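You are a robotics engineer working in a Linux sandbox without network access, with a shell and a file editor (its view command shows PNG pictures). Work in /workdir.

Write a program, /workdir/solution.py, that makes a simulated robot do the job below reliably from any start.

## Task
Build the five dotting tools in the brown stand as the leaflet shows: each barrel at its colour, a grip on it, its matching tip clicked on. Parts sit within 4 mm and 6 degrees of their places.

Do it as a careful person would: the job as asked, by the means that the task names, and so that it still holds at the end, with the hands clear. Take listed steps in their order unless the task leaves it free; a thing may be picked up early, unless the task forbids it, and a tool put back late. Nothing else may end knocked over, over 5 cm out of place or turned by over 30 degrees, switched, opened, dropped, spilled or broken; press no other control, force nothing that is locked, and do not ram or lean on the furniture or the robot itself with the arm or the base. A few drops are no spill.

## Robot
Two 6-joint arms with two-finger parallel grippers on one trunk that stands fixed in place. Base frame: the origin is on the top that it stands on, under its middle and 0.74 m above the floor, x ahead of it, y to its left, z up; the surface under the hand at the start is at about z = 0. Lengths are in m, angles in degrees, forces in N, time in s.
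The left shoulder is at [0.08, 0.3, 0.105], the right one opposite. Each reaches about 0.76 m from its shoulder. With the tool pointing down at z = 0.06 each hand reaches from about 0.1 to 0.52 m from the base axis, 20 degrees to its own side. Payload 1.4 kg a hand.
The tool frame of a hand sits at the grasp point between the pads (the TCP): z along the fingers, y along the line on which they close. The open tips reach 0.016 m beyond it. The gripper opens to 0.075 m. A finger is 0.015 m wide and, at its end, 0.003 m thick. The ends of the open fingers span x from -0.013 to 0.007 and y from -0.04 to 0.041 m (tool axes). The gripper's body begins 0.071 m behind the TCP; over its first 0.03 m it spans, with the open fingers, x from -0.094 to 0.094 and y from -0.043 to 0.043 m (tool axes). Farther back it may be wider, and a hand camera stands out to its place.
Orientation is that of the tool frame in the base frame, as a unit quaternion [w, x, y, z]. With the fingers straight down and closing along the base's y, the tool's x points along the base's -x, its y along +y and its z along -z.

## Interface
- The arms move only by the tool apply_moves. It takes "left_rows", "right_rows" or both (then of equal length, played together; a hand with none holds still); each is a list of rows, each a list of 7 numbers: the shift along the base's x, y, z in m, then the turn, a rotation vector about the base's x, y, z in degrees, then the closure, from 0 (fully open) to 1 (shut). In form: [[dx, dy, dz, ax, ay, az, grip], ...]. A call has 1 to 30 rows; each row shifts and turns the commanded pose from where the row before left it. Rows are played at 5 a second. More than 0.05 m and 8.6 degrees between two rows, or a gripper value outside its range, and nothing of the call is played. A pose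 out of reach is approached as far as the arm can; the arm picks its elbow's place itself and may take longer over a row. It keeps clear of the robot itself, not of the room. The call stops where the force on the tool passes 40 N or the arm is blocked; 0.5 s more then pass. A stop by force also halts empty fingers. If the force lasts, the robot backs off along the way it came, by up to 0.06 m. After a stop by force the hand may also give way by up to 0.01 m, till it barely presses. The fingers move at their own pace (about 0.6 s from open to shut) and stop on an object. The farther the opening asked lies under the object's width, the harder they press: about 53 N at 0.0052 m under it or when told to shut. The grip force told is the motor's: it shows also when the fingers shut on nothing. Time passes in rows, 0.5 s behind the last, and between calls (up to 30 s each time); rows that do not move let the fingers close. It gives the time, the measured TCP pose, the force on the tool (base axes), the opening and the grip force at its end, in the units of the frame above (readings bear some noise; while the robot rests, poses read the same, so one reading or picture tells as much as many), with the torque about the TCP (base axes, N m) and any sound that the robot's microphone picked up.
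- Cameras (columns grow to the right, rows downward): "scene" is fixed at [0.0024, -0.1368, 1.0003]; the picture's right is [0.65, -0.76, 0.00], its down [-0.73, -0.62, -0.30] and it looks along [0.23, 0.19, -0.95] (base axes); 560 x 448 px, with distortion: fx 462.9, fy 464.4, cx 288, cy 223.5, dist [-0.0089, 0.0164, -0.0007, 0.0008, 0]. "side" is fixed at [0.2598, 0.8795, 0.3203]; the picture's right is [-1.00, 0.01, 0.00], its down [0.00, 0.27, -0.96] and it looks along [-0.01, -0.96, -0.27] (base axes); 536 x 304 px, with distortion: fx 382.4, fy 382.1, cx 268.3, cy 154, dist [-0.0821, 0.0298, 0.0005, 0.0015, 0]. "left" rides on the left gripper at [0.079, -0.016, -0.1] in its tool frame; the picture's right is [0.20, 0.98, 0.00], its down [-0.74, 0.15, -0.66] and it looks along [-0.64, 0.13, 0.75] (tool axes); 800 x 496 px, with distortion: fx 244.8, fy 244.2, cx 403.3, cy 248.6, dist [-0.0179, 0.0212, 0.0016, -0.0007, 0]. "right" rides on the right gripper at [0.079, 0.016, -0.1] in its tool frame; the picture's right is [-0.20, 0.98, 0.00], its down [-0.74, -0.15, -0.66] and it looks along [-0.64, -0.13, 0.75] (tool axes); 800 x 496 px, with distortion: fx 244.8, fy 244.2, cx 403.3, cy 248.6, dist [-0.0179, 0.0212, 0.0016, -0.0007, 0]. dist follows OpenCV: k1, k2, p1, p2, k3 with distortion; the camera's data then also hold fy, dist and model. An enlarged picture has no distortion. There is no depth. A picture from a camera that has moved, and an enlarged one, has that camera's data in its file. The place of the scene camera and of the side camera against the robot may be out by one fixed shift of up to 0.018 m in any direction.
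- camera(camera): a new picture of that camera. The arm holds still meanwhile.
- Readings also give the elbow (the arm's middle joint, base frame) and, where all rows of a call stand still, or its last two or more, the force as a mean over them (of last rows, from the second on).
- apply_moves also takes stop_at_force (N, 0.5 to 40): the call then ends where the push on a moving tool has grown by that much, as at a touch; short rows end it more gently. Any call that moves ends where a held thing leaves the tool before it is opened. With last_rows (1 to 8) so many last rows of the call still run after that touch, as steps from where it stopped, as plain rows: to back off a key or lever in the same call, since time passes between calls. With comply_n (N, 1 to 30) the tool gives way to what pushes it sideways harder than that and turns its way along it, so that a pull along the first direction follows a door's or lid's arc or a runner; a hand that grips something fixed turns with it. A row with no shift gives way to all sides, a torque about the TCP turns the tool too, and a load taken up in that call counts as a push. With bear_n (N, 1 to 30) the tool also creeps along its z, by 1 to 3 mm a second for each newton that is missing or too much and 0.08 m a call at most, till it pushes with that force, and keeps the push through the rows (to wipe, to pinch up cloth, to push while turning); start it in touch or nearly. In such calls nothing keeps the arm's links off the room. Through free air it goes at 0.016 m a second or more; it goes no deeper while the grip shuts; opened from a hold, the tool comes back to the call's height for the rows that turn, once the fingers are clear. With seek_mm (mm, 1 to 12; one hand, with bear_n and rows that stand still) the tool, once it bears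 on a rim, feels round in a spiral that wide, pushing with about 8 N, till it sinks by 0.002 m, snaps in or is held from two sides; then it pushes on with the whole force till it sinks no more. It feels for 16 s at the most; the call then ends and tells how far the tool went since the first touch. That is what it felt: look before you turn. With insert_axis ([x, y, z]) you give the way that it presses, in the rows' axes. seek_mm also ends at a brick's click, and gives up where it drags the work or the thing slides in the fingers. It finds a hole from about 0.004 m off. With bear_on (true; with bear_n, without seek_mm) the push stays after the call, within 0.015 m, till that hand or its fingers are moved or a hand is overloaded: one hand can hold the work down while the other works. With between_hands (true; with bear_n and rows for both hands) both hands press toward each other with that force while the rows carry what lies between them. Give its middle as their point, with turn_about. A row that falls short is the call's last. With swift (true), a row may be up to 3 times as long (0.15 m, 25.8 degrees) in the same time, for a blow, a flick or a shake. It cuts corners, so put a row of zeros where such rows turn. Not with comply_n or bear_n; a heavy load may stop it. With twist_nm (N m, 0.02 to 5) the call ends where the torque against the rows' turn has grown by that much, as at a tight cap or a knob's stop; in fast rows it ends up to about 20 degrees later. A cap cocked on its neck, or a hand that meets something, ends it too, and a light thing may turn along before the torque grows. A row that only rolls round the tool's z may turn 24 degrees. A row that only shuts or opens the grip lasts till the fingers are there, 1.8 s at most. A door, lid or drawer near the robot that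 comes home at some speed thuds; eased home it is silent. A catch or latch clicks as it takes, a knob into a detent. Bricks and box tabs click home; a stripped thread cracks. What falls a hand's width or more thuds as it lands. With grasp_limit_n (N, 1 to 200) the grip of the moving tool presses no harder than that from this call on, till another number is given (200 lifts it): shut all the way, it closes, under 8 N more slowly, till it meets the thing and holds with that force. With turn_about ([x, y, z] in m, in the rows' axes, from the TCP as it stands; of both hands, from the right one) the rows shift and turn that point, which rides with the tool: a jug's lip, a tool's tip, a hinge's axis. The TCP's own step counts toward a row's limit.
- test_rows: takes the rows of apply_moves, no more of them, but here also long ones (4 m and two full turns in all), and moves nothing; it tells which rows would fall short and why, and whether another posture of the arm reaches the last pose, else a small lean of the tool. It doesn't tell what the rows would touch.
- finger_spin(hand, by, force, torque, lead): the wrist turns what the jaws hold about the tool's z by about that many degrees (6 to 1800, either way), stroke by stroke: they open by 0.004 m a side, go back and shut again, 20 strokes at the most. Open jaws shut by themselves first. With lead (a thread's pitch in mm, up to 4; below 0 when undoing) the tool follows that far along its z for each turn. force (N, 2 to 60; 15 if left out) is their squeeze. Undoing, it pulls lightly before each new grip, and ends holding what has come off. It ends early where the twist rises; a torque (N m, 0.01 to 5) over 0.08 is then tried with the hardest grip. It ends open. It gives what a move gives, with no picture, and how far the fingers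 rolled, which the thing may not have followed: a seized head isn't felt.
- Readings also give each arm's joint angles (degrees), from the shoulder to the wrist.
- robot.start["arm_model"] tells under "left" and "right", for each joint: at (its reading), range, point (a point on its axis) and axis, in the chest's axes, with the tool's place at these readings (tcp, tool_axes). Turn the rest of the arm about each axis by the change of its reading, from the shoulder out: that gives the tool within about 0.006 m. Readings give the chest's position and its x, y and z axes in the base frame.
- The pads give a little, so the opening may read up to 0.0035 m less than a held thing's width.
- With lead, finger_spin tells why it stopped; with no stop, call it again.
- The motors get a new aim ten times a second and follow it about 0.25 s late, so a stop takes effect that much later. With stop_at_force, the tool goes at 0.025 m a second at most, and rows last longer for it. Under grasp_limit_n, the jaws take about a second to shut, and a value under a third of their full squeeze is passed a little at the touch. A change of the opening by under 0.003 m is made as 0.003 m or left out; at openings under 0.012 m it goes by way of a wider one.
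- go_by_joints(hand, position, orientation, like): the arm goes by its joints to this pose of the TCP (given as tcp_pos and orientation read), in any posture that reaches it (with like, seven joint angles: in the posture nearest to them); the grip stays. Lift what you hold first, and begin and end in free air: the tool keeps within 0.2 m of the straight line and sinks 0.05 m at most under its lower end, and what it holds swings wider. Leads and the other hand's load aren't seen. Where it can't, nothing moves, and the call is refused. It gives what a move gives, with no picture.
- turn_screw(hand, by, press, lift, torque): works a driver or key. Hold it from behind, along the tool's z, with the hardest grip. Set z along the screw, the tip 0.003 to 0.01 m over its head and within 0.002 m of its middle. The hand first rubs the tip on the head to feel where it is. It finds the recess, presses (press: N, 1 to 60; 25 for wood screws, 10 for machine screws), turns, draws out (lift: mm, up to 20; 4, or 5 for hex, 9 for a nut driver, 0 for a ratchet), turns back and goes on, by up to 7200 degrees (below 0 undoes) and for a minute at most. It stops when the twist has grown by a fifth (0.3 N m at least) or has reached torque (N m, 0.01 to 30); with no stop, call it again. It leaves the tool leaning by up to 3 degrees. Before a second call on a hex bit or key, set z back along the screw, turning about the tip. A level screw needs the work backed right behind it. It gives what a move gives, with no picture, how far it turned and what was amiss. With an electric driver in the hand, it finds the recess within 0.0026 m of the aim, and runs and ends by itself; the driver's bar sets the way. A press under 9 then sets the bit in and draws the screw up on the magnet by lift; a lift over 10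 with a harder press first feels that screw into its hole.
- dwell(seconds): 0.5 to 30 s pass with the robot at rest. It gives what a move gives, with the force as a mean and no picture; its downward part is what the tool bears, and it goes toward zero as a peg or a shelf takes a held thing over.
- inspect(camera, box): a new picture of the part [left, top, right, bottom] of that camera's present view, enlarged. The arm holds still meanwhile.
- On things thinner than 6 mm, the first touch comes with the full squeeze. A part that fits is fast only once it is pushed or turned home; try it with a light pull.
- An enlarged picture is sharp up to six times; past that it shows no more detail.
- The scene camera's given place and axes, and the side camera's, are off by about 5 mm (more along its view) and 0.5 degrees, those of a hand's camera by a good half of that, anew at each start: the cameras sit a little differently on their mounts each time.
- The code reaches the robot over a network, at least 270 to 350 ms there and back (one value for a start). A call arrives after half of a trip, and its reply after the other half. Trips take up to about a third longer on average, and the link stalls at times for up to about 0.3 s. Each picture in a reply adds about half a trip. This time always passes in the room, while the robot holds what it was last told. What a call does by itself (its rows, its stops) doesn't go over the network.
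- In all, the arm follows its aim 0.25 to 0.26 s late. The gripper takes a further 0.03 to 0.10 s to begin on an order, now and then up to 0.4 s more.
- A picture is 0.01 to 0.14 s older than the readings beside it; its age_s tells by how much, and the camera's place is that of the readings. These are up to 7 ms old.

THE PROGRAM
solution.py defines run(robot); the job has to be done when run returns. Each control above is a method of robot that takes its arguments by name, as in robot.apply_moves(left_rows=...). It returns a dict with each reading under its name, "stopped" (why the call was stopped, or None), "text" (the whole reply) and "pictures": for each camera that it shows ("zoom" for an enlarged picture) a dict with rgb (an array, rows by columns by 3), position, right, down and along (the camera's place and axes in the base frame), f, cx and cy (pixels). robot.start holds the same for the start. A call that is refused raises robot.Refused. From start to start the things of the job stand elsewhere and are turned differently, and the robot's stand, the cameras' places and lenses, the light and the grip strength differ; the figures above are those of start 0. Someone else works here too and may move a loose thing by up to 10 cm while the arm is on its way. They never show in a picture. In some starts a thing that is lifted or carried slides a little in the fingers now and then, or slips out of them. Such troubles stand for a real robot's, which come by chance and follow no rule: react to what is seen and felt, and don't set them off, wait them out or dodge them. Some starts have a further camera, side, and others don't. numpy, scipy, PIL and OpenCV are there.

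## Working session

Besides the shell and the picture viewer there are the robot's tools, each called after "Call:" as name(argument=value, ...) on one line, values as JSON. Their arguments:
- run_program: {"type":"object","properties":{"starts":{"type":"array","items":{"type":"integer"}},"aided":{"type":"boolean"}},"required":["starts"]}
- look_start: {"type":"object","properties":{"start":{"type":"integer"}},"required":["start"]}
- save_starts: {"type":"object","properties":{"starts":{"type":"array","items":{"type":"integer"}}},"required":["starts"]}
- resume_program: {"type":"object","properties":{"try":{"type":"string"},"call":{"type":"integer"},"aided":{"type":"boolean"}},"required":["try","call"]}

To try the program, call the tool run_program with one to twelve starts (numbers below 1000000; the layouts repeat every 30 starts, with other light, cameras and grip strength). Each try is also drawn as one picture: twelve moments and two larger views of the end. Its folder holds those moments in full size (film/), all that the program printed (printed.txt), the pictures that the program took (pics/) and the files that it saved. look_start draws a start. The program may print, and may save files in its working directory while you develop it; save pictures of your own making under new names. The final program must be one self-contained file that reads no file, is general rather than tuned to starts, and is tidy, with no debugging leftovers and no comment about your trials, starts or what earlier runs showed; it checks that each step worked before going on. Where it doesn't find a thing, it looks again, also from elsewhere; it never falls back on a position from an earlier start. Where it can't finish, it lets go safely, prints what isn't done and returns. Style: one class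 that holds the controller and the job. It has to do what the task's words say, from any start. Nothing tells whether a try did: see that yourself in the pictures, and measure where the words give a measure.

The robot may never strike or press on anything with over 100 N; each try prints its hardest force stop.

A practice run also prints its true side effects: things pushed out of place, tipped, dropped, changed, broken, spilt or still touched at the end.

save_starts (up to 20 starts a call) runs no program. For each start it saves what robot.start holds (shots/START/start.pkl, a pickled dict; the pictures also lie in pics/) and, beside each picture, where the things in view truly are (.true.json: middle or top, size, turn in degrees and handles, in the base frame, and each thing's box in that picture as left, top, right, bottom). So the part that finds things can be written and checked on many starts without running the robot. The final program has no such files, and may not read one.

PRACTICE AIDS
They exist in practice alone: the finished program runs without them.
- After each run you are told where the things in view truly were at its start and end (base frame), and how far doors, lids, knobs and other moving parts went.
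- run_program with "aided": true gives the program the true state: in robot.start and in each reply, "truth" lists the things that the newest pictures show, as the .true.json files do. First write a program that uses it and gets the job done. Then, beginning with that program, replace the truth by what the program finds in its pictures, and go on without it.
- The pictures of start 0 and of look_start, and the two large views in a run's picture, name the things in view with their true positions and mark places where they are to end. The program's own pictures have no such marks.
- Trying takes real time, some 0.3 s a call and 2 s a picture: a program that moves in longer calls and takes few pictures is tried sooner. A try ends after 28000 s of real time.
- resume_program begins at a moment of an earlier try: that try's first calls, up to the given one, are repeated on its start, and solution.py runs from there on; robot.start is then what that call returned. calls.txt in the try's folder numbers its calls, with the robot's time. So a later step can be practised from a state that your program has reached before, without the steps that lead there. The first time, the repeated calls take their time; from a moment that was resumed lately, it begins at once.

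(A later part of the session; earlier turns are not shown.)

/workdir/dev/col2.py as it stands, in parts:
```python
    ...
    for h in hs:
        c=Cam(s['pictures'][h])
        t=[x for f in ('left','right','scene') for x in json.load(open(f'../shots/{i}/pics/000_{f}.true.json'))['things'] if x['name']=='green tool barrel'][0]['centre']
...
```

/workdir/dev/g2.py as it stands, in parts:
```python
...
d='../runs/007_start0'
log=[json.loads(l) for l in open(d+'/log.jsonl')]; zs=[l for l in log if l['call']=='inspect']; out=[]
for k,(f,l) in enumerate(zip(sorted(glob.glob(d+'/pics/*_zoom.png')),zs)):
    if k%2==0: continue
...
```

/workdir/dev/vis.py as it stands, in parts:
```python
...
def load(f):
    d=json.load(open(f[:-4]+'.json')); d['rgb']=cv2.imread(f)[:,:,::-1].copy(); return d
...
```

View /workdir/v/a.png

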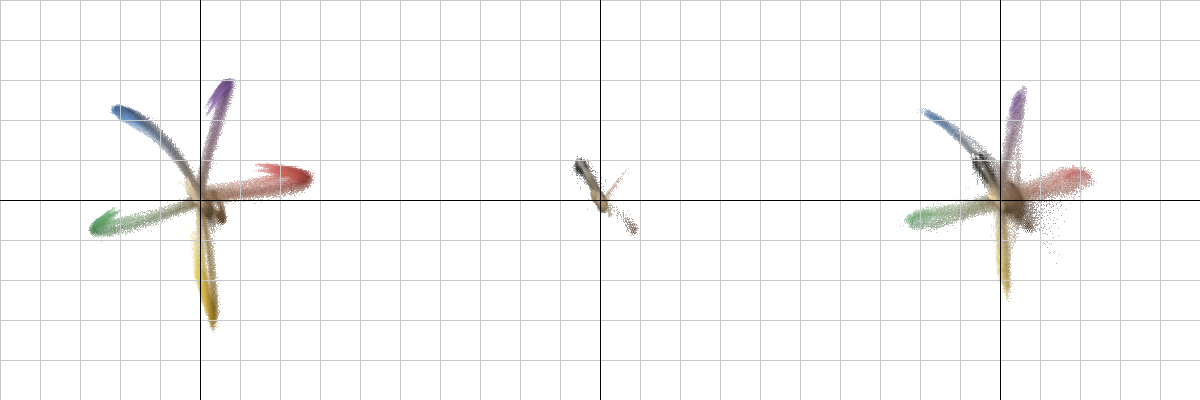

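```bash
mkdir -p /workdir/src; cd /workdir/src; cat > 00_head.py <<'E'
"""Builds the five dotting tools in the brown stand: the barrels, then the grips, then the tips.

Each arm is first calibrated against the stand. Parts are located by fitting their outlines to the
hand cameras' pictures, and each one is lined up with its seat in the pictures of both hands before
it is pushed home. Poses are 4x4 matrices in the base frame; a part's origin is the middle of the end
that points down in the finished tool, and its z is its axis.
"""
from types import SimpleNamespace as Record

import cv2
import numpy as np
from scipy.sparse.csgraph import dijkstra
from scipy.spatial.transform import Rotation

MM = 0.001
DEG = np.pi / 180
AHEAD, LEFT, UP = np.eye(3)
POINTING_DOWN = np.diag([-1.0, 1.0, -1.0])
OTHER = {"left": "right", "right": "left"}
SIDE = {"left": 1, "right": -1}

# Colours as log(red / green) and log(blue / green), less those of the wooden board.
COLOURS = {"red": (0.58, 0.14), "yellow": (0.05, -0.58), "green": (-0.58, -0.16),
           "blue": (-0.45, 0.53), "purple": (0.14, 0.66)}
GREY = np.array([-0.13, 0.24])
BACKGROUNDS = [(0.0, 0.0), (0.14, -0.1), GREY]

# Parts as (height, radius) along their axes; bores as (height, radius) of each open end.
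PROFILES = {
    "barrel": MM * np.array([(0, 4.7), (0.8, 5.5), (74, 5.5), (74.01, 4.25), (111.3, 4.25), (112, 3.55)]),
    "grip": MM * np.array([(0, 6.4), (0.6, 6.9), (29.4, 6.9), (30, 6.4)]),
    "tip": MM * np.array([(0, 6.6), (0.4, 7), (11, 7), (26, 2.8)]),
}
BORES = {"barrel": [], "grip": [(0, 4.9 * MM), (30 * MM, 4.9 * MM)], "tip": [(0, 4.8 * MM)]}
PIN_LENGTH, PIN_RADIUS = 14 * MM, 2 * MM

# The stand's origin is the top of its middle hole; its y runs along the row.
STAND_TOP, BOARD_TOP = 49 * MM, 9 * MM
HOLE_SPACING, HOLE_DEPTH = 46 * MM, 30 * MM
HOLE_RADIUS, CHAMFER_RADIUS, CHAMFER_DEPTH = 5.78 * MM, 6.78 * MM, 1.26 * MM
DOT_OFFSET, DOT_RADIUS = MM * np.array([-28, 0, 0.2]), 7.92 * MM
STAND_FAR_EDGE = 32.1 * MM
STAND_BOX = MM * np.array([(-46, -120, -40), (34, 120, 0)])
BOARD_BOXES = MM * np.array([[(-116, -400, -60), (184, 400, -40)],
                             [(-46, 160, -40), (-36, 370, -25)], [(6, 160, -40), (16, 370, -25)]])
LEAFLET_FOOT, LEAFLET_LEAN = 185 * MM, 15 * DEG
POST_RADIUS = 45 * MM

# A finger in the tool frame: its flat side at FINGER_FLAT, and by z its sloping side and thickness.
FINGER_FLAT, FINGER_END = 7 * MM, 16 * MM
FINGER_Z = MM * np.array([-71, -52, -40, -10, 16])
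FINGER_SLOPE = MM * np.array([-95, -95, -55, -24, 1])
FINGER_THICKNESS = MM * np.array([30, 28, 21.5, 7.4, 3])
FULL_OPENING = 75 * MM


def unit(v):
    return v / np.maximum(np.linalg.norm(v, axis=-1, keepdims=True), 1e-12)


def turn(vector):
    """The rotation matrices of rotation vectors."""
    vector = np.asarray(vector, float)
    return Rotation.from_rotvec(vector.reshape(-1, 3)).as_matrix().reshape(vector.shape + (3,))


def turn_vector(matrix):
    return Rotation.from_matrix(matrix).as_rotvec()


def pose(rotation, position):
    rotation, position = np.asarray(rotation), np.asarray(position)
    result = np.zeros(np.broadcast_shapes(rotation.shape[:-2], position.shape[:-1]) + (4, 4))
    result[..., :3, :3], result[..., :3, 3], result[..., 3, 3] = rotation, position, 1
    return result


def pose_along(axis, position):
    """A pose whose z is the axis."""
    x = unit(np.cross(LEFT if abs(axis[1]) < 0.9 else UP, axis))
    return pose(np.column_stack([x, np.cross(axis, x), axis]), position)


def place(frame, points):
    """Points given in a frame, in the frame's parent."""
    return np.asarray(points) @ np.swapaxes(frame[..., :3, :3], -1, -2) + (
        frame[..., None, :3, 3] if frame.ndim > 2 else frame[:3, 3])


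def within(frame, points):
    """Points given in a frame's parent, in the frame."""
    return (points - frame[:3, 3]) @ frame[:3, :3]


def shifted(frame, shift):
    return pose(frame[..., :3, :3], frame[..., :3, 3] + shift)


def twisted(frame, twist):
    """A frame shifted by twist[:3] and turned about its origin by twist[3:]."""
    return pose(turn(twist[..., 3:]) @ frame[..., :3, :3], frame[..., :3, 3] + twist[..., :3])


def twist_between(start, end):
    return np.r_[end[:3, 3] - start[:3, 3], turn_vector(end[:3, :3] @ start[:3, :3].T)]


def carry(lever):
    """Restates a twist about one point as a twist about a point this much farther on."""
    result = np.eye(6)
    result[:3, 3:] = np.cross(np.eye(3), lever).T
    return result


def spread(shift, angle, axes=np.eye(3)):
    """The covariance of a twist from its standard deviations along and about the axes."""
    both = np.kron(np.eye(2), axes)
    return both @ np.diag(np.r_[np.broadcast_to(shift, 3), np.broadcast_to(angle, 3)] ** 2) @ both.T


def heading(azimuth, pitch):
    """Tool axes for fingers that are raised by pitch from straight down toward the azimuth."""
    return turn(np.multiply.outer(azimuth, UP)) @ turn(np.multiply.outer(pitch, -LEFT)) @ POINTING_DOWN


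def grid(*axes):
    return [a.ravel() for a in np.meshgrid(*axes, indexing="ij")]


def circle(count):
    angle = np.linspace(0, 2 * np.pi, count, endpoint=False)
    return np.column_stack([np.cos(angle), np.sin(angle), np.zeros(count)])


def outside_distance(excess):
    """The signed distance to a solid from the amounts by which a point passes each of its limits."""
    return np.linalg.norm(np.maximum(excess, 0), axis=-1) + np.minimum(excess.max(-1), 0)


def box_distance(points, box):
    return outside_distance(np.maximum(box[0] - points, points - box[1]))


def part_distance(points, part):
    local = within(part.pose, points)
    height, radius = local[..., 2], np.hypot(local[..., 0], local[..., 1])
    profile = PROFILES[part.kind]
    length = profile[-1, 0] + (PIN_LENGTH if part.kind == "tip" else 0)
    surface = np.interp(height, *profile.T, right=PIN_RADIUS if part.kind == "tip" else None)
    return outside_distance(np.stack([radius - surface, np.maximum(-height, height - length)], -1))


def hand_distance(points, opening):
    """The distance from points in the tool frame to the fingers and the gripper's body."""
    x, y, z = points[..., 0], np.abs(points[..., 1]) - opening / 2, points[..., 2]
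    fingers = np.stack([np.maximum(x - FINGER_FLAT, 0.7 * (np.interp(z, FINGER_Z, FINGER_SLOPE) - x)),
                        np.maximum(-y, y - np.interp(z, FINGER_Z, FINGER_THICKNESS)),
                        np.maximum(z - FINGER_END, FINGER_Z[0] - z)], -1)
    body = MM * np.array([(-95, -45, -200), (8, 45, -68)])
    return np.minimum(outside_distance(fingers), box_distance(points, body))


def hand_spheres(opening, camera):
    """Spheres (x, y, z, radius) in the tool frame that stand for the hand."""
    spheres = []
    for z, count in ((14.5, 2), (10, 2), (4, 3), (-4, 3), (-14, 3), (-26, 3), (-40, 3), (-58, 4)):
        radius = np.interp(z * MM, FINGER_Z, FINGER_THICKNESS) / 2
        slope = np.interp(z * MM, FINGER_Z, FINGER_SLOPE)
        for x in np.linspace(FINGER_FLAT - radius, slope + radius, count):
            spheres += [(x, side * (opening / 2 + radius), z * MM, radius) for side in (-1, 1)]
    spheres += [(-90 * MM, side * (opening / 2 + y * MM), -57 * MM, 6 * MM) for side in (-1, 1) for y in (6, 22)]
    spheres += [(x * MM, y * MM, -78 * MM, 18 * MM) for x in (-9, -44, -79) for y in (-29, 0, 29)]
    spheres += [(-44 * MM, 0, z * MM, 32 * MM) for z in (-115, -150, -185)]
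    spheres += [(x * MM, camera[1], -118 * MM, 9 * MM) for x in (10, 32, 54)]
    return np.array(spheres + [(*(camera + MM * np.array([5, 0, -6])), 18 * MM)])


def part_outline(part, eye):
    """The edges that a part shows to an eye, as (points, tangents, outward directions, look inside)."""
    eye = within(part.pose, eye)
    profile = PROFILES[part.kind]
    closed = np.vstack([(0, 0), profile, (profile[-1, 0], 0)])
    normals = unit(np.diff(closed, axis=0) * (1, -1))
    ring = circle(40)
    facing = [(ring @ eye - r) * n_r + (eye[2] - h) * n_h for (h, r), (n_r, n_h) in zip(closed, normals)]
    pieces = []
    for k, (h, r) in enumerate(profile):
        rim = ring[(facing[k] > 0) != (facing[k + 1] > 0)]
        n_r, n_h = normals[k] + normals[k + 1]
        if normals[k + 1, 1] >= normals[k, 1] and (k == 0 or h - profile[k - 1, 0] > 0.1 * MM):
            pieces.append((r * rim + h * UP, np.cross(UP, rim), n_r * rim + n_h * UP))
    for (h0, r0), (h1, r1), (n_r, n_h) in zip(profile, profile[1:], normals[1:]):
        cosine = (r0 * n_r - (eye[2] - h0) * n_h) / max(n_r * np.hypot(*eye[:2]), 1e-9)
        if h1 - h0 > 2 * MM and abs(cosine) < 1:
            along = np.linspace(0.03, 0.97, int(min((h1 - h0) / MM, 40)))[:, None]
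            for angle in np.arctan2(eye[1], eye[0]) + np.arccos(cosine) * np.array([-1, 1]):
                radial = np.array([np.cos(angle), np.sin(angle), 0])
                low, line = r0 * radial + h0 * UP, (r1 - r0) * radial + (h1 - h0) * UP
                pieces.append((low + along * line, 0 * along + line, 0 * along + radial))
    edges = [(*map(np.vstack, zip(*pieces)), part.colour)]
    for h, r in BORES[part.kind]:
        if unit(eye - h * UP)[2] * (1 if h else -1) > 0.3:
            edges.append((r * ring + h * UP, np.cross(UP, ring), ring, "dark"))
    return edges


def stand_outline(stand, eye):
    """The colour dots, the dark parts of the holes and the stand's far edge."""
    eye = within(stand.pose, eye)
    ring = circle(28)
    edges = []
    for colour, hole in stand.holes.items():
        edges.append((hole + DOT_OFFSET + DOT_RADIUS * ring, np.cross(UP, ring), ring, colour))
        drift = (eye - hole) * (1, 1, 0) * CHAMFER_DEPTH / eye[2]
        low = ring[np.linalg.norm(HOLE_RADIUS * ring + drift, axis=1) < CHAMFER_RADIUS - 0.1 * MM]
        high = ring[np.linalg.norm(CHAMFER_RADIUS * ring - drift, axis=1) < HOLE_RADIUS - 0.1 * MM]
        both = np.vstack([low, high])
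        points = hole + np.vstack([HOLE_RADIUS * low - CHAMFER_DEPTH * UP, CHAMFER_RADIUS * high])
        edges.append((points, np.cross(UP, both), both, "dark"))
    if eye[2] < STAND_FAR_EDGE - eye[0]:
        along = np.linspace(-0.11, 0.11, 50)[:, None]
        edges.append((STAND_FAR_EDGE * AHEAD + along * LEFT, 0 * along + LEFT, 0 * along + AHEAD, "dark"))
    return edges


def finger_outline(fingers, eye):
    """The ends of the open fingers, as the hand's own camera sees them."""
    along = np.linspace(0, 1, 12)[:, None]
    edges = []
    for side in (-1, 1):
        pieces = []
        for start, end, outward in (((7, 0.7, 16), (7, 2.3, 16), (1, 0, 1)),
                                    ((7, 3.3, 13), (7, 5.5, 0), (0, 1, 0)),
                                    ((-1, 0, 14), (-14.5, 0, 0), (0, -1, 0))):
            start, end, outward = MM * np.array([start, end, outward]) * (1, side, 1)
            start, end = start + side * fingers.opening / 2 * LEFT, end + side * fingers.opening / 2 * LEFT
            pieces.append((start + along * (end - start), 0 * along + end - start, 0 * along + outward))
        edges.append((*map(np.vstack, zip(*pieces)), "dark"))
    return edges


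OUTLINES = {"stand": stand_outline, "fingers": finger_outline, **dict.fromkeys(PROFILES, part_outline)}


def chroma(rgb):
    light = np.log(rgb + 8)
    return light[..., [0, 2]] - light[..., [1]]


def project(view, points):
    local = within(view.pose, points)
    return local[..., :2] / np.maximum(local[..., 2:], MM) * view.focal + view.centre


def sight(view, pixels):
    """The directions in which a view's pixels look."""
    flat = (np.asarray(pixels, float) - view.centre) / view.focal
    return np.concatenate([flat, np.ones_like(flat[..., :1])], -1) @ view.pose[:3, :3].T


def on_level(view, pixels, height):
    rays = sight(view, pixels)
    return view.pose[:3, 3] + rays * (height - view.pose[2, 3]) / np.minimum(rays[..., 2:], -1e-3)


def sample(image, pixels):
    return cv2.remap(image, pixels.astype(np.float32), None, cv2.INTER_LINEAR, borderMode=cv2.BORDER_REPLICATE)


def membership(view, colour):
    """How surely each pixel has the colour, from 0 to 1."""
    if colour not in view.members:
        def distance(point):
            return cv2.magnitude(*cv2.split(view.chroma - np.float32(point)))
        rivals = BACKGROUNDS + [point for name, point in COLOURS.items() if name != colour]
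        lead = np.minimum.reduce([distance(point) for point in rivals]) - distance(COLOURS[colour])
        view.members[colour] = np.clip(0.5 + lead / 0.3, 0, 1)
    return view.members[colour]


def edge_strength(view, look, pixels, normals, gap):
    """From 0 to 1, how well the picture shows an edge here with the given look on its inner side."""
    image = membership(view, look) if look in COLOURS else view.light
    step = sample(image, pixels + gap * normals) - sample(image, pixels - gap * normals)
    if look in COLOURS:
        return np.clip(-step / 0.7, 0, 1)
    if look == "dark":
        return np.clip(step.mean(-1) / 0.25, 0, 1)
    return np.clip((np.linalg.norm(step, axis=-1) + 2 * step.std(-1) - 0.04) / 0.16, 0, 1)


def blobs(mask, least):
    """The pixels (column, row) of each patch of a mask that has at least so many."""
    count, labels, stats, _ = cv2.connectedComponentsWithStats(mask.astype(np.uint8))
    return [np.argwhere(labels == k)[:, ::-1] for k in range(1, count) if stats[k, cv2.CC_STAT_AREA] >= least]


E
cat > 10_arm.py <<'E'
class DottingToolBuilder:
    """The robot's controller and the job."""

    def __init__(self, robot):
        self.robot = robot
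        self.readings = dict(robot.start)
        self.arms = {hand: self.describe_arm(hand) for hand in SIDE}
        self.post = np.array(robot.start["pictures"]["scene"]["position"])
        self.stand = None
        self.board = None
        self.parts = []
        self.sightings = []
        self.random = np.random.default_rng(0)

    # ----- The arms' geometry -----

    def describe_arm(self, hand):
        model, picture = self.readings["arm_model"][hand], self.readings["pictures"][hand]
        moving = [k for k, (low, high) in enumerate(model["range"]) if high > low]
        chest = np.array(self.readings["chest position"])
        points, axes = np.array(model["point"])[moving] + chest, unit(np.array(model["axis"])[moving])
        tool = pose(Rotation.from_matrix(np.transpose(model["tool_axes"])).as_matrix(), model["tcp"] + chest)
        wrist = points[5] + axes[5] * ((points[4] - points[5]) @ axes[5])
        in_plane = [np.hypot(*(p - points[0])[:2]) + 1j * p[2] for p in (*points[1:4], wrist)]
        height, width = picture["rgb"].shape[:2]
        board = cv2.blur(picture["rgb"][:height // 3, width // 3:3 * width // 4].astype(np.float32), (3, 3))
        mount = np.linalg.inv(self.read_pose(hand)) @ self.read_camera(picture)
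        return Record(moving=moving, points=points, axes=axes, tool=tool, wrist=within(tool, wrist),
                      at=np.array(model["at"])[moving] * DEG, limits=np.array(model["range"])[moving] * DEG,
                      shoulder=in_plane[0], links=np.diff(in_plane), read_mount=mount, mount=mount,
                      focal=picture["f"], centre=np.array([picture["cx"], picture["cy"]]),
                      size=np.array([width, height]), wood=np.median(chroma(board), axis=(0, 1)),
                      errors=ERROR_MEANS.copy(), error_spread=np.diag(ERROR_SIZES ** 2),
                      closure=0.0, held=None, in_hand=None)

    @staticmethod
    def read_camera(picture):
        axes = np.column_stack([picture["right"], picture["down"], picture["along"]])
        return pose(Rotation.from_matrix(axes).as_matrix(), picture["position"])

    def read_pose(self, hand):
        w, x, y, z = self.readings[hand + "_orientation"]
        return pose(Rotation.from_quat([x, y, z, w]).as_matrix(), self.readings[hand + "_tcp_pos"])

    def joints(self, hand):
        return np.array(self.readings[hand + "_joint angles"])[self.arms[hand].moving] * DEG

    def opening(self, hand):
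        return self.readings[hand + "_opening"]

    def forward(self, hand, joints):
        """The tool's pose as it would be read, and a point on and the direction of each joint's axis."""
        arm = self.arms[hand]
        joints = np.atleast_2d(joints)
        frame = np.tile(np.eye(4), (len(joints), 1, 1))
        points, axes = [], []
        for point, axis, change in zip(arm.points, arm.axes, (joints - arm.at).T):
            points.append(frame[:, :3, :3] @ point + frame[:, :3, 3])
            axes.append(frame[:, :3, :3] @ axis)
            rotation = turn(np.outer(change, axis))
            frame = frame @ pose(rotation, point - rotation @ point)
        return frame @ arm.tool, np.stack(points, 1), np.stack(axes, 1)

    def inverse(self, hand, poses):
        """The joint angles at which these poses are read, and how far they are inside their limits."""
        arm = self.arms[hand]
        poses = np.concatenate([arm.tool[None], np.reshape(poses, (-1, 4, 4))])
        wrist = poses[:, :3, :3] @ arm.wrist + poses[:, :3, 3] - arm.points[0] * (1, 1, 0)
        swing = np.arctan2(wrist[:, 1], wrist[:, 0])
        rest = turn(np.outer(-swing, UP)) @ poses[:, :3, :3] @ POINTING_DOWN
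        pitch = np.arctan2(rest[:, 0, 2], rest[:, 2, 2])
        yaw, roll = -np.arcsin(np.clip(rest[:, 1, 2], -1, 1)), np.arctan2(rest[:, 1, 0], rest[:, 1, 1])
        upper, fore, last = arm.links
        span = (np.hypot(wrist[:, 0], wrist[:, 1]) + 1j * wrist[:, 2] - arm.shoulder
                - last * np.exp(-1j * (pitch - pitch[0])))
        cosine = (abs(span) ** 2 - abs(upper) ** 2 - abs(fore) ** 2) / (2 * abs(upper) * abs(fore))
        elbow = np.arccos(np.clip(cosine, -1, 1))
        elbow -= elbow[0]
        shoulder = np.angle((upper + fore * np.exp(-1j * elbow)) / span)
        angles = np.column_stack([swing, shoulder, elbow, pitch - shoulder - elbow, yaw, roll])
        senses = np.sign(arm.axes[range(6), [2, 1, 1, 1, 0, 2]])
        joints = (arm.at + senses * (angles - angles[0]))[1:]
        margin = np.minimum(joints - arm.limits[:, 0], arm.limits[:, 1] - joints).min(1)
        return joints, np.where(abs(cosine[1:]) < 0.97, margin, -1)

    def error_terms(self, hand, joints):
        """How each unknown error twists the tool: the joints' offsets, scales and sag under gravity."""
        tools, points, axes = self.forward(hand, joints)
        motion = np.concatenate([np.cross(axes, tools[:, None, :3, 3] - points), axes], -1)
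        hand_middle = place(tools, [(-0.044, 0, -0.1)])[:, 0]
        torque = np.zeros(points.shape[:2])
        for mass, where, carried_by in ((1.1, points[:, 2], 2), (0.9, points[:, 3], 3),
                                        (0.6, points[:, 4], 4), (0.7, hand_middle, 6)):
            moment = np.cross(where[:, None] - points, -9.8 * mass * UP)
            torque[:, :carried_by] += (moment * axes).sum(-1)[:, :carried_by]
        factors = (np.ones_like(torque), np.atleast_2d(joints) - self.arms[hand].at, torque)
        return np.concatenate([motion * f[..., None] for f in factors], 1).transpose(0, 2, 1)

    def error(self, hand, joints):
        return self.error_terms(hand, joints) @ self.arms[hand].errors[:JOINT_ERRORS]

    def tool_pose(self, hand):
        """Where the tool truly is, as well as the calibration knows."""
        return twisted(self.read_pose(hand), self.error(hand, self.joints(hand))[0])

    def reach(self, hand, poses):
        """The joint angles and their margins for true poses."""
        poses = np.reshape(poses, (-1, 4, 4))
        return self.inverse(hand, twisted(poses, -self.error(hand, self.inverse(hand, poses)[0])))

E
python3 - <<'E'
import re
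p='/workdir/src/00_head.py'; s=open(p).read()
s=s.replace("FULL_OPENING = 75 * MM\n","""FULL_OPENING = 75 * MM

# What is expected of an arm's errors: joint offsets, joint scales, sag per N m, the camera's mounting.
JOINT_ERRORS = 18
ERROR_MEANS = np.r_[np.zeros(12), DEG * np.array([0, 0.07, 0.05, 0.4, 1.2, 1.2]), np.zeros(6)]
ERROR_SIZES = np.r_[DEG * np.array([0.6, 0.8, 1, 1.5, 1.5, 2.5]), np.full(6, 0.008),
                    DEG * np.array([0.01, 0.03, 0.08, 0.2, 0.6, 0.6]), np.full(3, 2.5 * MM), np.full(3, 0.35 * DEG)]
""")
open(p,'w').write(s)
E
cat > 20_vision.py <<'E'
    # ----- Pictures -----

    def camera_terms(self, hand, read_camera, joints):
        """How each unknown error of an arm twists its camera."""
        tool = read_camera @ np.linalg.inv(self.arms[hand].read_mount)
        return np.hstack([carry(read_camera[:3, 3] - tool[:3, 3]) @ self.error_terms(hand, joints)[0],
                          np.kron(np.eye(2), tool[:3, :3])])

    def make_view(self, hand, picture):
        arm = self.arms[hand]
        read = self.read_camera(picture)
        terms = self.camera_terms(hand, read, self.joints(hand))
        play = carry(read[:3, 3] - arm.points[0])[:, 5] * 0.12 * DEG
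        noise = spread(0.4 * MM, 0.15 * DEG) + np.outer(play, play)
        rgb = cv2.GaussianBlur(picture["rgb"].astype(np.float32), (0, 0), 0.8)
        return Record(hand=hand, read=read, terms=terms, noise=noise, pose=twisted(read, terms @ arm.errors),
                      spread=terms @ arm.error_spread @ terms.T + noise, focal=picture["f"],
                      centre=np.array([picture["cx"], picture["cy"]]), size=np.array(rgb.shape[1::-1]),
                      rgb=rgb, light=np.log(rgb + 8), chroma=chroma(rgb) - np.float32(arm.wood), members={})

    def photograph(self, hand, points, border):
        """An enlarged picture of the points and so much around them."""
        arm = self.arms[hand]
        wide = Record(pose=self.tool_pose(hand) @ arm.mount, focal=arm.focal, centre=arm.centre)
        points = np.reshape(points, (-1, 3))
        pixels = project(wide, points)
        border = border * arm.focal / np.linalg.norm(points - wide.pose[:3, 3], axis=1, keepdims=True)
        low, high = (np.clip(end, 0, arm.size) for end in ((pixels - border).min(0), (pixels + border).max(0)))
        half = np.clip(((high - low) / arm.size).max(), 1 / 6, 1) * arm.size / 2
        middle = np.clip((low + high) / 2, half, arm.size - half)
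        reply = self.robot.inspect(camera=hand, box=np.r_[middle - half, middle + half].round().astype(int).tolist())
        return self.make_view(hand, reply["pictures"]["zoom"])

    def seen_tool(self, view):
        """The pose of the tool that goes with a view of its own camera."""
        return view.pose @ np.linalg.inv(self.arms[view.hand].mount)

    def sight_clearance(self, eye, points, hands, skip=()):
        """By how much the lines from an eye to the points miss the parts, the stand and the hands."""
        offset = eye[..., None, :] - points
        length = np.linalg.norm(offset, axis=-1, keepdims=True)
        steps = np.minimum(SIGHT_STEPS, 0.9 * length)
        samples = points[..., None, :] + (offset / length)[..., None, :] * steps[..., None]
        distances = [hand_distance(within(tool, samples), opening) for tool, opening in hands]
        distances += [part_distance(samples, part) for part in self.standing_about(skip)]
        if self.stand and not among(self.stand, skip):
            distances.append(box_distance(within(self.stand.pose, samples), STAND_BOX) + MM)
        return np.min(distances + [np.ones(samples.shape[:-1])], axis=(0, -1))

    def standing_about(self, skip=()):
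        """The parts that no hand holds."""
        skip = [*skip, *(arm.held for arm in self.arms.values())]
        return [part for part in self.parts if not among(part, skip)]

    def edges(self, view, body, mask=True):
        """The body's edges in the picture, without those that something hides."""
        eye = view.pose[:3, 3]
        hands = [(self.tool_pose(hand), self.opening(hand)) for hand in self.arms] if mask else []
        for hand, arm in self.arms.items():
            if mask and body is arm.held:
                hands[list(self.arms).index(hand)] = (body.pose @ np.linalg.inv(arm.in_hand), self.opening(hand))
        found = []
        for points, tangents, outward, look in OUTLINES[body.kind](body, eye):
            points, axes = place(body.pose, points), body.pose[:3, :3]
            across = np.cross(tangents @ axes.T, points - eye)
            across *= np.sign((across * (outward @ axes.T)).sum(1, keepdims=True))
            normals, pixels = unit(across @ view.pose[:3, :2]), project(view, points)
            shown = ((pixels > 3) & (pixels < view.size - 4)).all(1)
            if mask and body.kind != "fingers" and shown.any():
                shown[shown] = self.sight_clearance(eye, points[shown], hands, [body, *body.mates]) > 0.6 * MM
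            if shown.sum() >= 4:
                scale = view.focal / np.median(within(view.pose, points)[:, 2])
                found.append(Record(points=points[shown], pixels=pixels[shown], normals=normals[shown],
                                    look=look, scale=scale))
        return found

    @staticmethod
    def best_shift(view, edges, reach):
        """The shift within reach that lays the edges best on the picture, and their strengths there."""
        gap = max(1.5, 0.5 * MM * edges[0].scale, reach * edges[0].scale / 18)
        steps = np.arange(0, reach * edges[0].scale + gap / 2, gap)
        shifts = np.column_stack(grid(*[np.r_[-steps[:0:-1], steps]] * 2))
        strengths = np.hstack([edge_strength(view, e.look, e.pixels + shifts[:, None], e.normals, 1.2 * gap)
                               for e in edges])
        best = np.argmax(strengths.mean(1) - 0.03 * np.linalg.norm(shifts, axis=1) / (reach * edges[0].scale))
        return shifts[best], strengths[best]

    @staticmethod
    def find_edge(view, edge, reach):
        """How many pixels outward from each point of the edge the picture shows it, and how clearly."""
        gap = max(1.5, reach / 6)
        offsets = np.linspace(-reach, reach, 33)
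        pixels = edge.pixels[:, None] + offsets[:, None] * edge.normals[:, None]
        normals = edge.normals[:, None]
        strength = edge_strength(view, edge.look, pixels, normals, 1.4 * gap)
        slope = np.linalg.norm(sample(view.rgb, pixels + gap / 2 * normals)
                               - sample(view.rgb, pixels - gap / 2 * normals), axis=-1)
        score = strength * np.sqrt(slope) * np.exp(-0.5 * (offsets / reach) ** 2)
        peak = score.argmax(1)
        rows = np.arange(len(peak))
        weights = np.maximum(slope - 0.6 * slope[rows, peak, None], 0) + 1e-9
        weights *= np.abs(offsets - offsets[peak, None]) <= gap
        return weights @ offsets / weights.sum(1), strength[rows, peak]

    def fit(self, views, bodies, spreads, reach):
        """Moves the views and the bodies, within their spreads, till the outlines lie on the pictures.

        Returns the share of each body's outline (columns) that each picture (rows) bears out.
        """
        things = [*views, *bodies]
        priors = [thing.pose for thing in things]
        stiffness = block_diag(*(np.linalg.inv(s) for s in [view.spread for view in views] + spreads))
        support = np.zeros((len(views), len(bodies)))
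        for search in (None, None, 1.6 * MM, 1.6 * MM, 0.8 * MM, 0.8 * MM, 0.4 * MM, 0.3 * MM):
            rows, misses, trusts, sizes = [], [], [], []
            for v, view in enumerate(views):
                for b, body in enumerate(bodies):
                    edges = self.edges(view, body)
                    borne_out = []
                    for k, edge in enumerate(edges):
                        if search:
                            pixels = max(2.5, search * edge.scale)
                            miss, trust = self.find_edge(view, edge, pixels)
                        else:
                            if body.kind == "stand" and edge.look == "dark":
                                continue
                            if body.kind == "stand" or k == 0:
                                shift, strength = self.best_shift(view, [edge] if body.kind == "stand" else edges, reach)
                            pixels = 3 * MM * edge.scale
                            miss, trust = edge.normals @ shift, np.full(len(edge.pixels), strength.mean() ** 4)
                        local = within(view.pose, edge.points)
                        gradient = np.column_stack([edge.normals, -(edge.normals * local[:, :2]).sum(1) / local[:, 2]])
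                        gradient = (gradient * view.focal / local[:, 2:]) @ view.pose[:3, :3].T
                        row = np.zeros((len(miss), len(things), 6))
                        for index, sense in ((v, -1), (len(views) + b, 1)):
                            lever = edge.points - things[index].pose[:3, 3]
                            row[:, index] = sense * np.hstack([gradient, np.cross(lever, gradient)])
                        rows.append(row.reshape(len(miss), -1))
                        misses.append(miss)
                        trusts.append(trust)
                        sizes.append(np.full(len(miss), pixels / 3))
                        borne_out.append(trust * (np.abs(miss) < max(1.2, 0.22 * MM * edge.scale)))
                    support[v, b] = np.concatenate(borne_out).mean() if borne_out else 0
            if not rows:
                break
            rows, misses, trusts, sizes = map(np.concatenate, (rows, misses, trusts, sizes))
            strayed = np.concatenate([twist_between(prior, thing.pose) for prior, thing in zip(priors, things)])
            step = np.zeros_like(strayed)
            for slack in (3, 2, 1, 1):
                weights = trusts / (1 + ((misses - rows @ step) / (slack * sizes)) ** 2) / (2 * sizes) ** 2
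                step = np.linalg.solve((rows.T * weights) @ rows + stiffness,
                                       (rows.T * weights) @ misses - stiffness @ strayed)
            for thing, twist in zip(things, step.reshape(-1, 6)):
                thing.pose = twisted(thing.pose, twist)
            reach = max(reach / 2, 2 * MM)
        return support

E
python3 - <<'E'
p='/workdir/src/00_head.py'; s=open(p).read()
s=s.replace("from scipy.sparse.csgraph","from scipy.linalg import block_diag\nfrom scipy.sparse.csgraph")
s=s.replace("FULL_OPENING = 75 * MM\n","FULL_OPENING = 75 * MM\nSIGHT_STEPS = MM * np.r_[1:20:2, 20:60:4, 60:200:7]\n",1)
s=s.replace("def unit(v):","def among(thing, things):\n    return any(thing is other for other in things)\n\n\ndef unit(v):",1)
open(p,'w').write(s)
E
cat > /workdir/dev/off.py <<'E'
import glob,pickle,json,sys,time
exec(''.join(open(f).read() for f in sorted(glob.glob('/workdir/src/[0-8]*.py'))))
np.set_printoptions(precision=2,suppress=True,linewidth=200)
def loadpic(f):
    d=json.load(open(f[:-4]+'.json')); d['rgb']=cv2.imread(f)[:,:,::-1].copy(); return d
def builder(start):
    return DottingToolBuilder(Record(start=pickle.load(open(f'/workdir/shots/{start}/start.pkl','rb'))))
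def zooms(d,b):
    log=[json.loads(l) for l in open(d+'/log.jsonl')]; zs=[l for l in log if l['call']=='inspect']
    for f,l in zip(sorted(glob.glob(d+'/pics/*_zoom.png')),zs):
        b.readings.update(l['r']); yield l['args']['camera'],loadpic(f)
def overlay(b,view,bodies,k=1):
    o=cv2.resize(view.rgb[:,:,::-1].astype('uint8'),None,fx=k,fy=k,interpolation=cv2.INTER_CUBIC)
    for body in bodies:
        for e in b.edges(view,body):
            for p in e.pixels: cv2.circle(o,tuple(((p+.5)*k*8-4).astype(int).tolist()),8,(0,255,255) if e.look!='dark' else (255,0,255),-1,cv2.LINE_AA,3)
    return o
def tile(ims,cols,w=600,out='/workdir/v/a.png'):
    h=int(w*.62); ims=[cv2.resize(i,(w,h),interpolation=cv2.INTER_AREA) for i in ims]; ims+=[np.zeros_like(ims[0])]*(-len(ims)%cols)
    cv2.imwrite(out,np.vstack([np.hstack(ims[i:i+cols]) for i in range(0,len(ims),cols)]))
E
cat > /workdir/dev/t1.py <<'E'
from off import *
b=builder(0)
rs=np.random.RandomState(0)
for h in SIDE:
    a=b.arms[h]; q=np.radians(rs.uniform([-60,-20,40,-60,20,-110],[60,80,150,80,160,110],(200,6)))
    T=b.forward(h,q)[0]; q2,m=b.inverse(h,T); ok=m>0; print(h,ok.mean(),np.degrees(np.abs(q2-q)[ok]).max(0),np.degrees(np.median(np.abs(q2-q)[ok],0)))
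    print(a.mount*1000,a.wood)
# mean finger picture
ims=[]
for h in SIDE:
    acc=0
    for i in range(30):
        s=pickle.load(open(f'/workdir/shots/{i}/start.pkl','rb')); im=s['pictures'][h]['rgb'].astype('f'); 
        acc=acc+(im.max(2)<0.55*np.median(im[190:230,360:440].max(2)))
    d=dict(s['pictures'][h]); d['rgb']=np.repeat((255-acc/30*255)[...,None],3,2)
    b=builder(29); v=b.make_view(h,d); v.pose=v.read
    F=Record(kind='fingers',pose=v.read@np.linalg.inv(b.arms[h].mount),opening=.075,mates=[])
    ims.append(overlay(b,v,[F],4)[4*180:4*300,4*305:4*499])
tile(ims,2,776)
E
cd /workdir/dev; python3 t1.py
```

```text
left 1.0 [0.01 0.01 0.02 0.01 0.01 0.01] [0. 0. 0. 0. 0. 0.]
[[ 202.06 -739.42 -642.21   78.53]
 [ 979.37  152.74  132.28  -15.64]
 [   0.29 -655.69  755.03 -100.93]
 [   0.      0.      0.   1000.  ]] [ 0.12 -0.23]
right 0.995 [0.03 0.01 0.01 0.04 0.01 0.05] [0. 0. 0. 0. 0. 0.]
[[-203.07 -738.75 -642.66   78.03]
 [ 979.16 -153.26 -133.23   16.54]
 [  -0.07 -656.32  754.48 -100.42]
 [   0.      0.      0.   1000.  ]] [ 0.14 -0.26]
```

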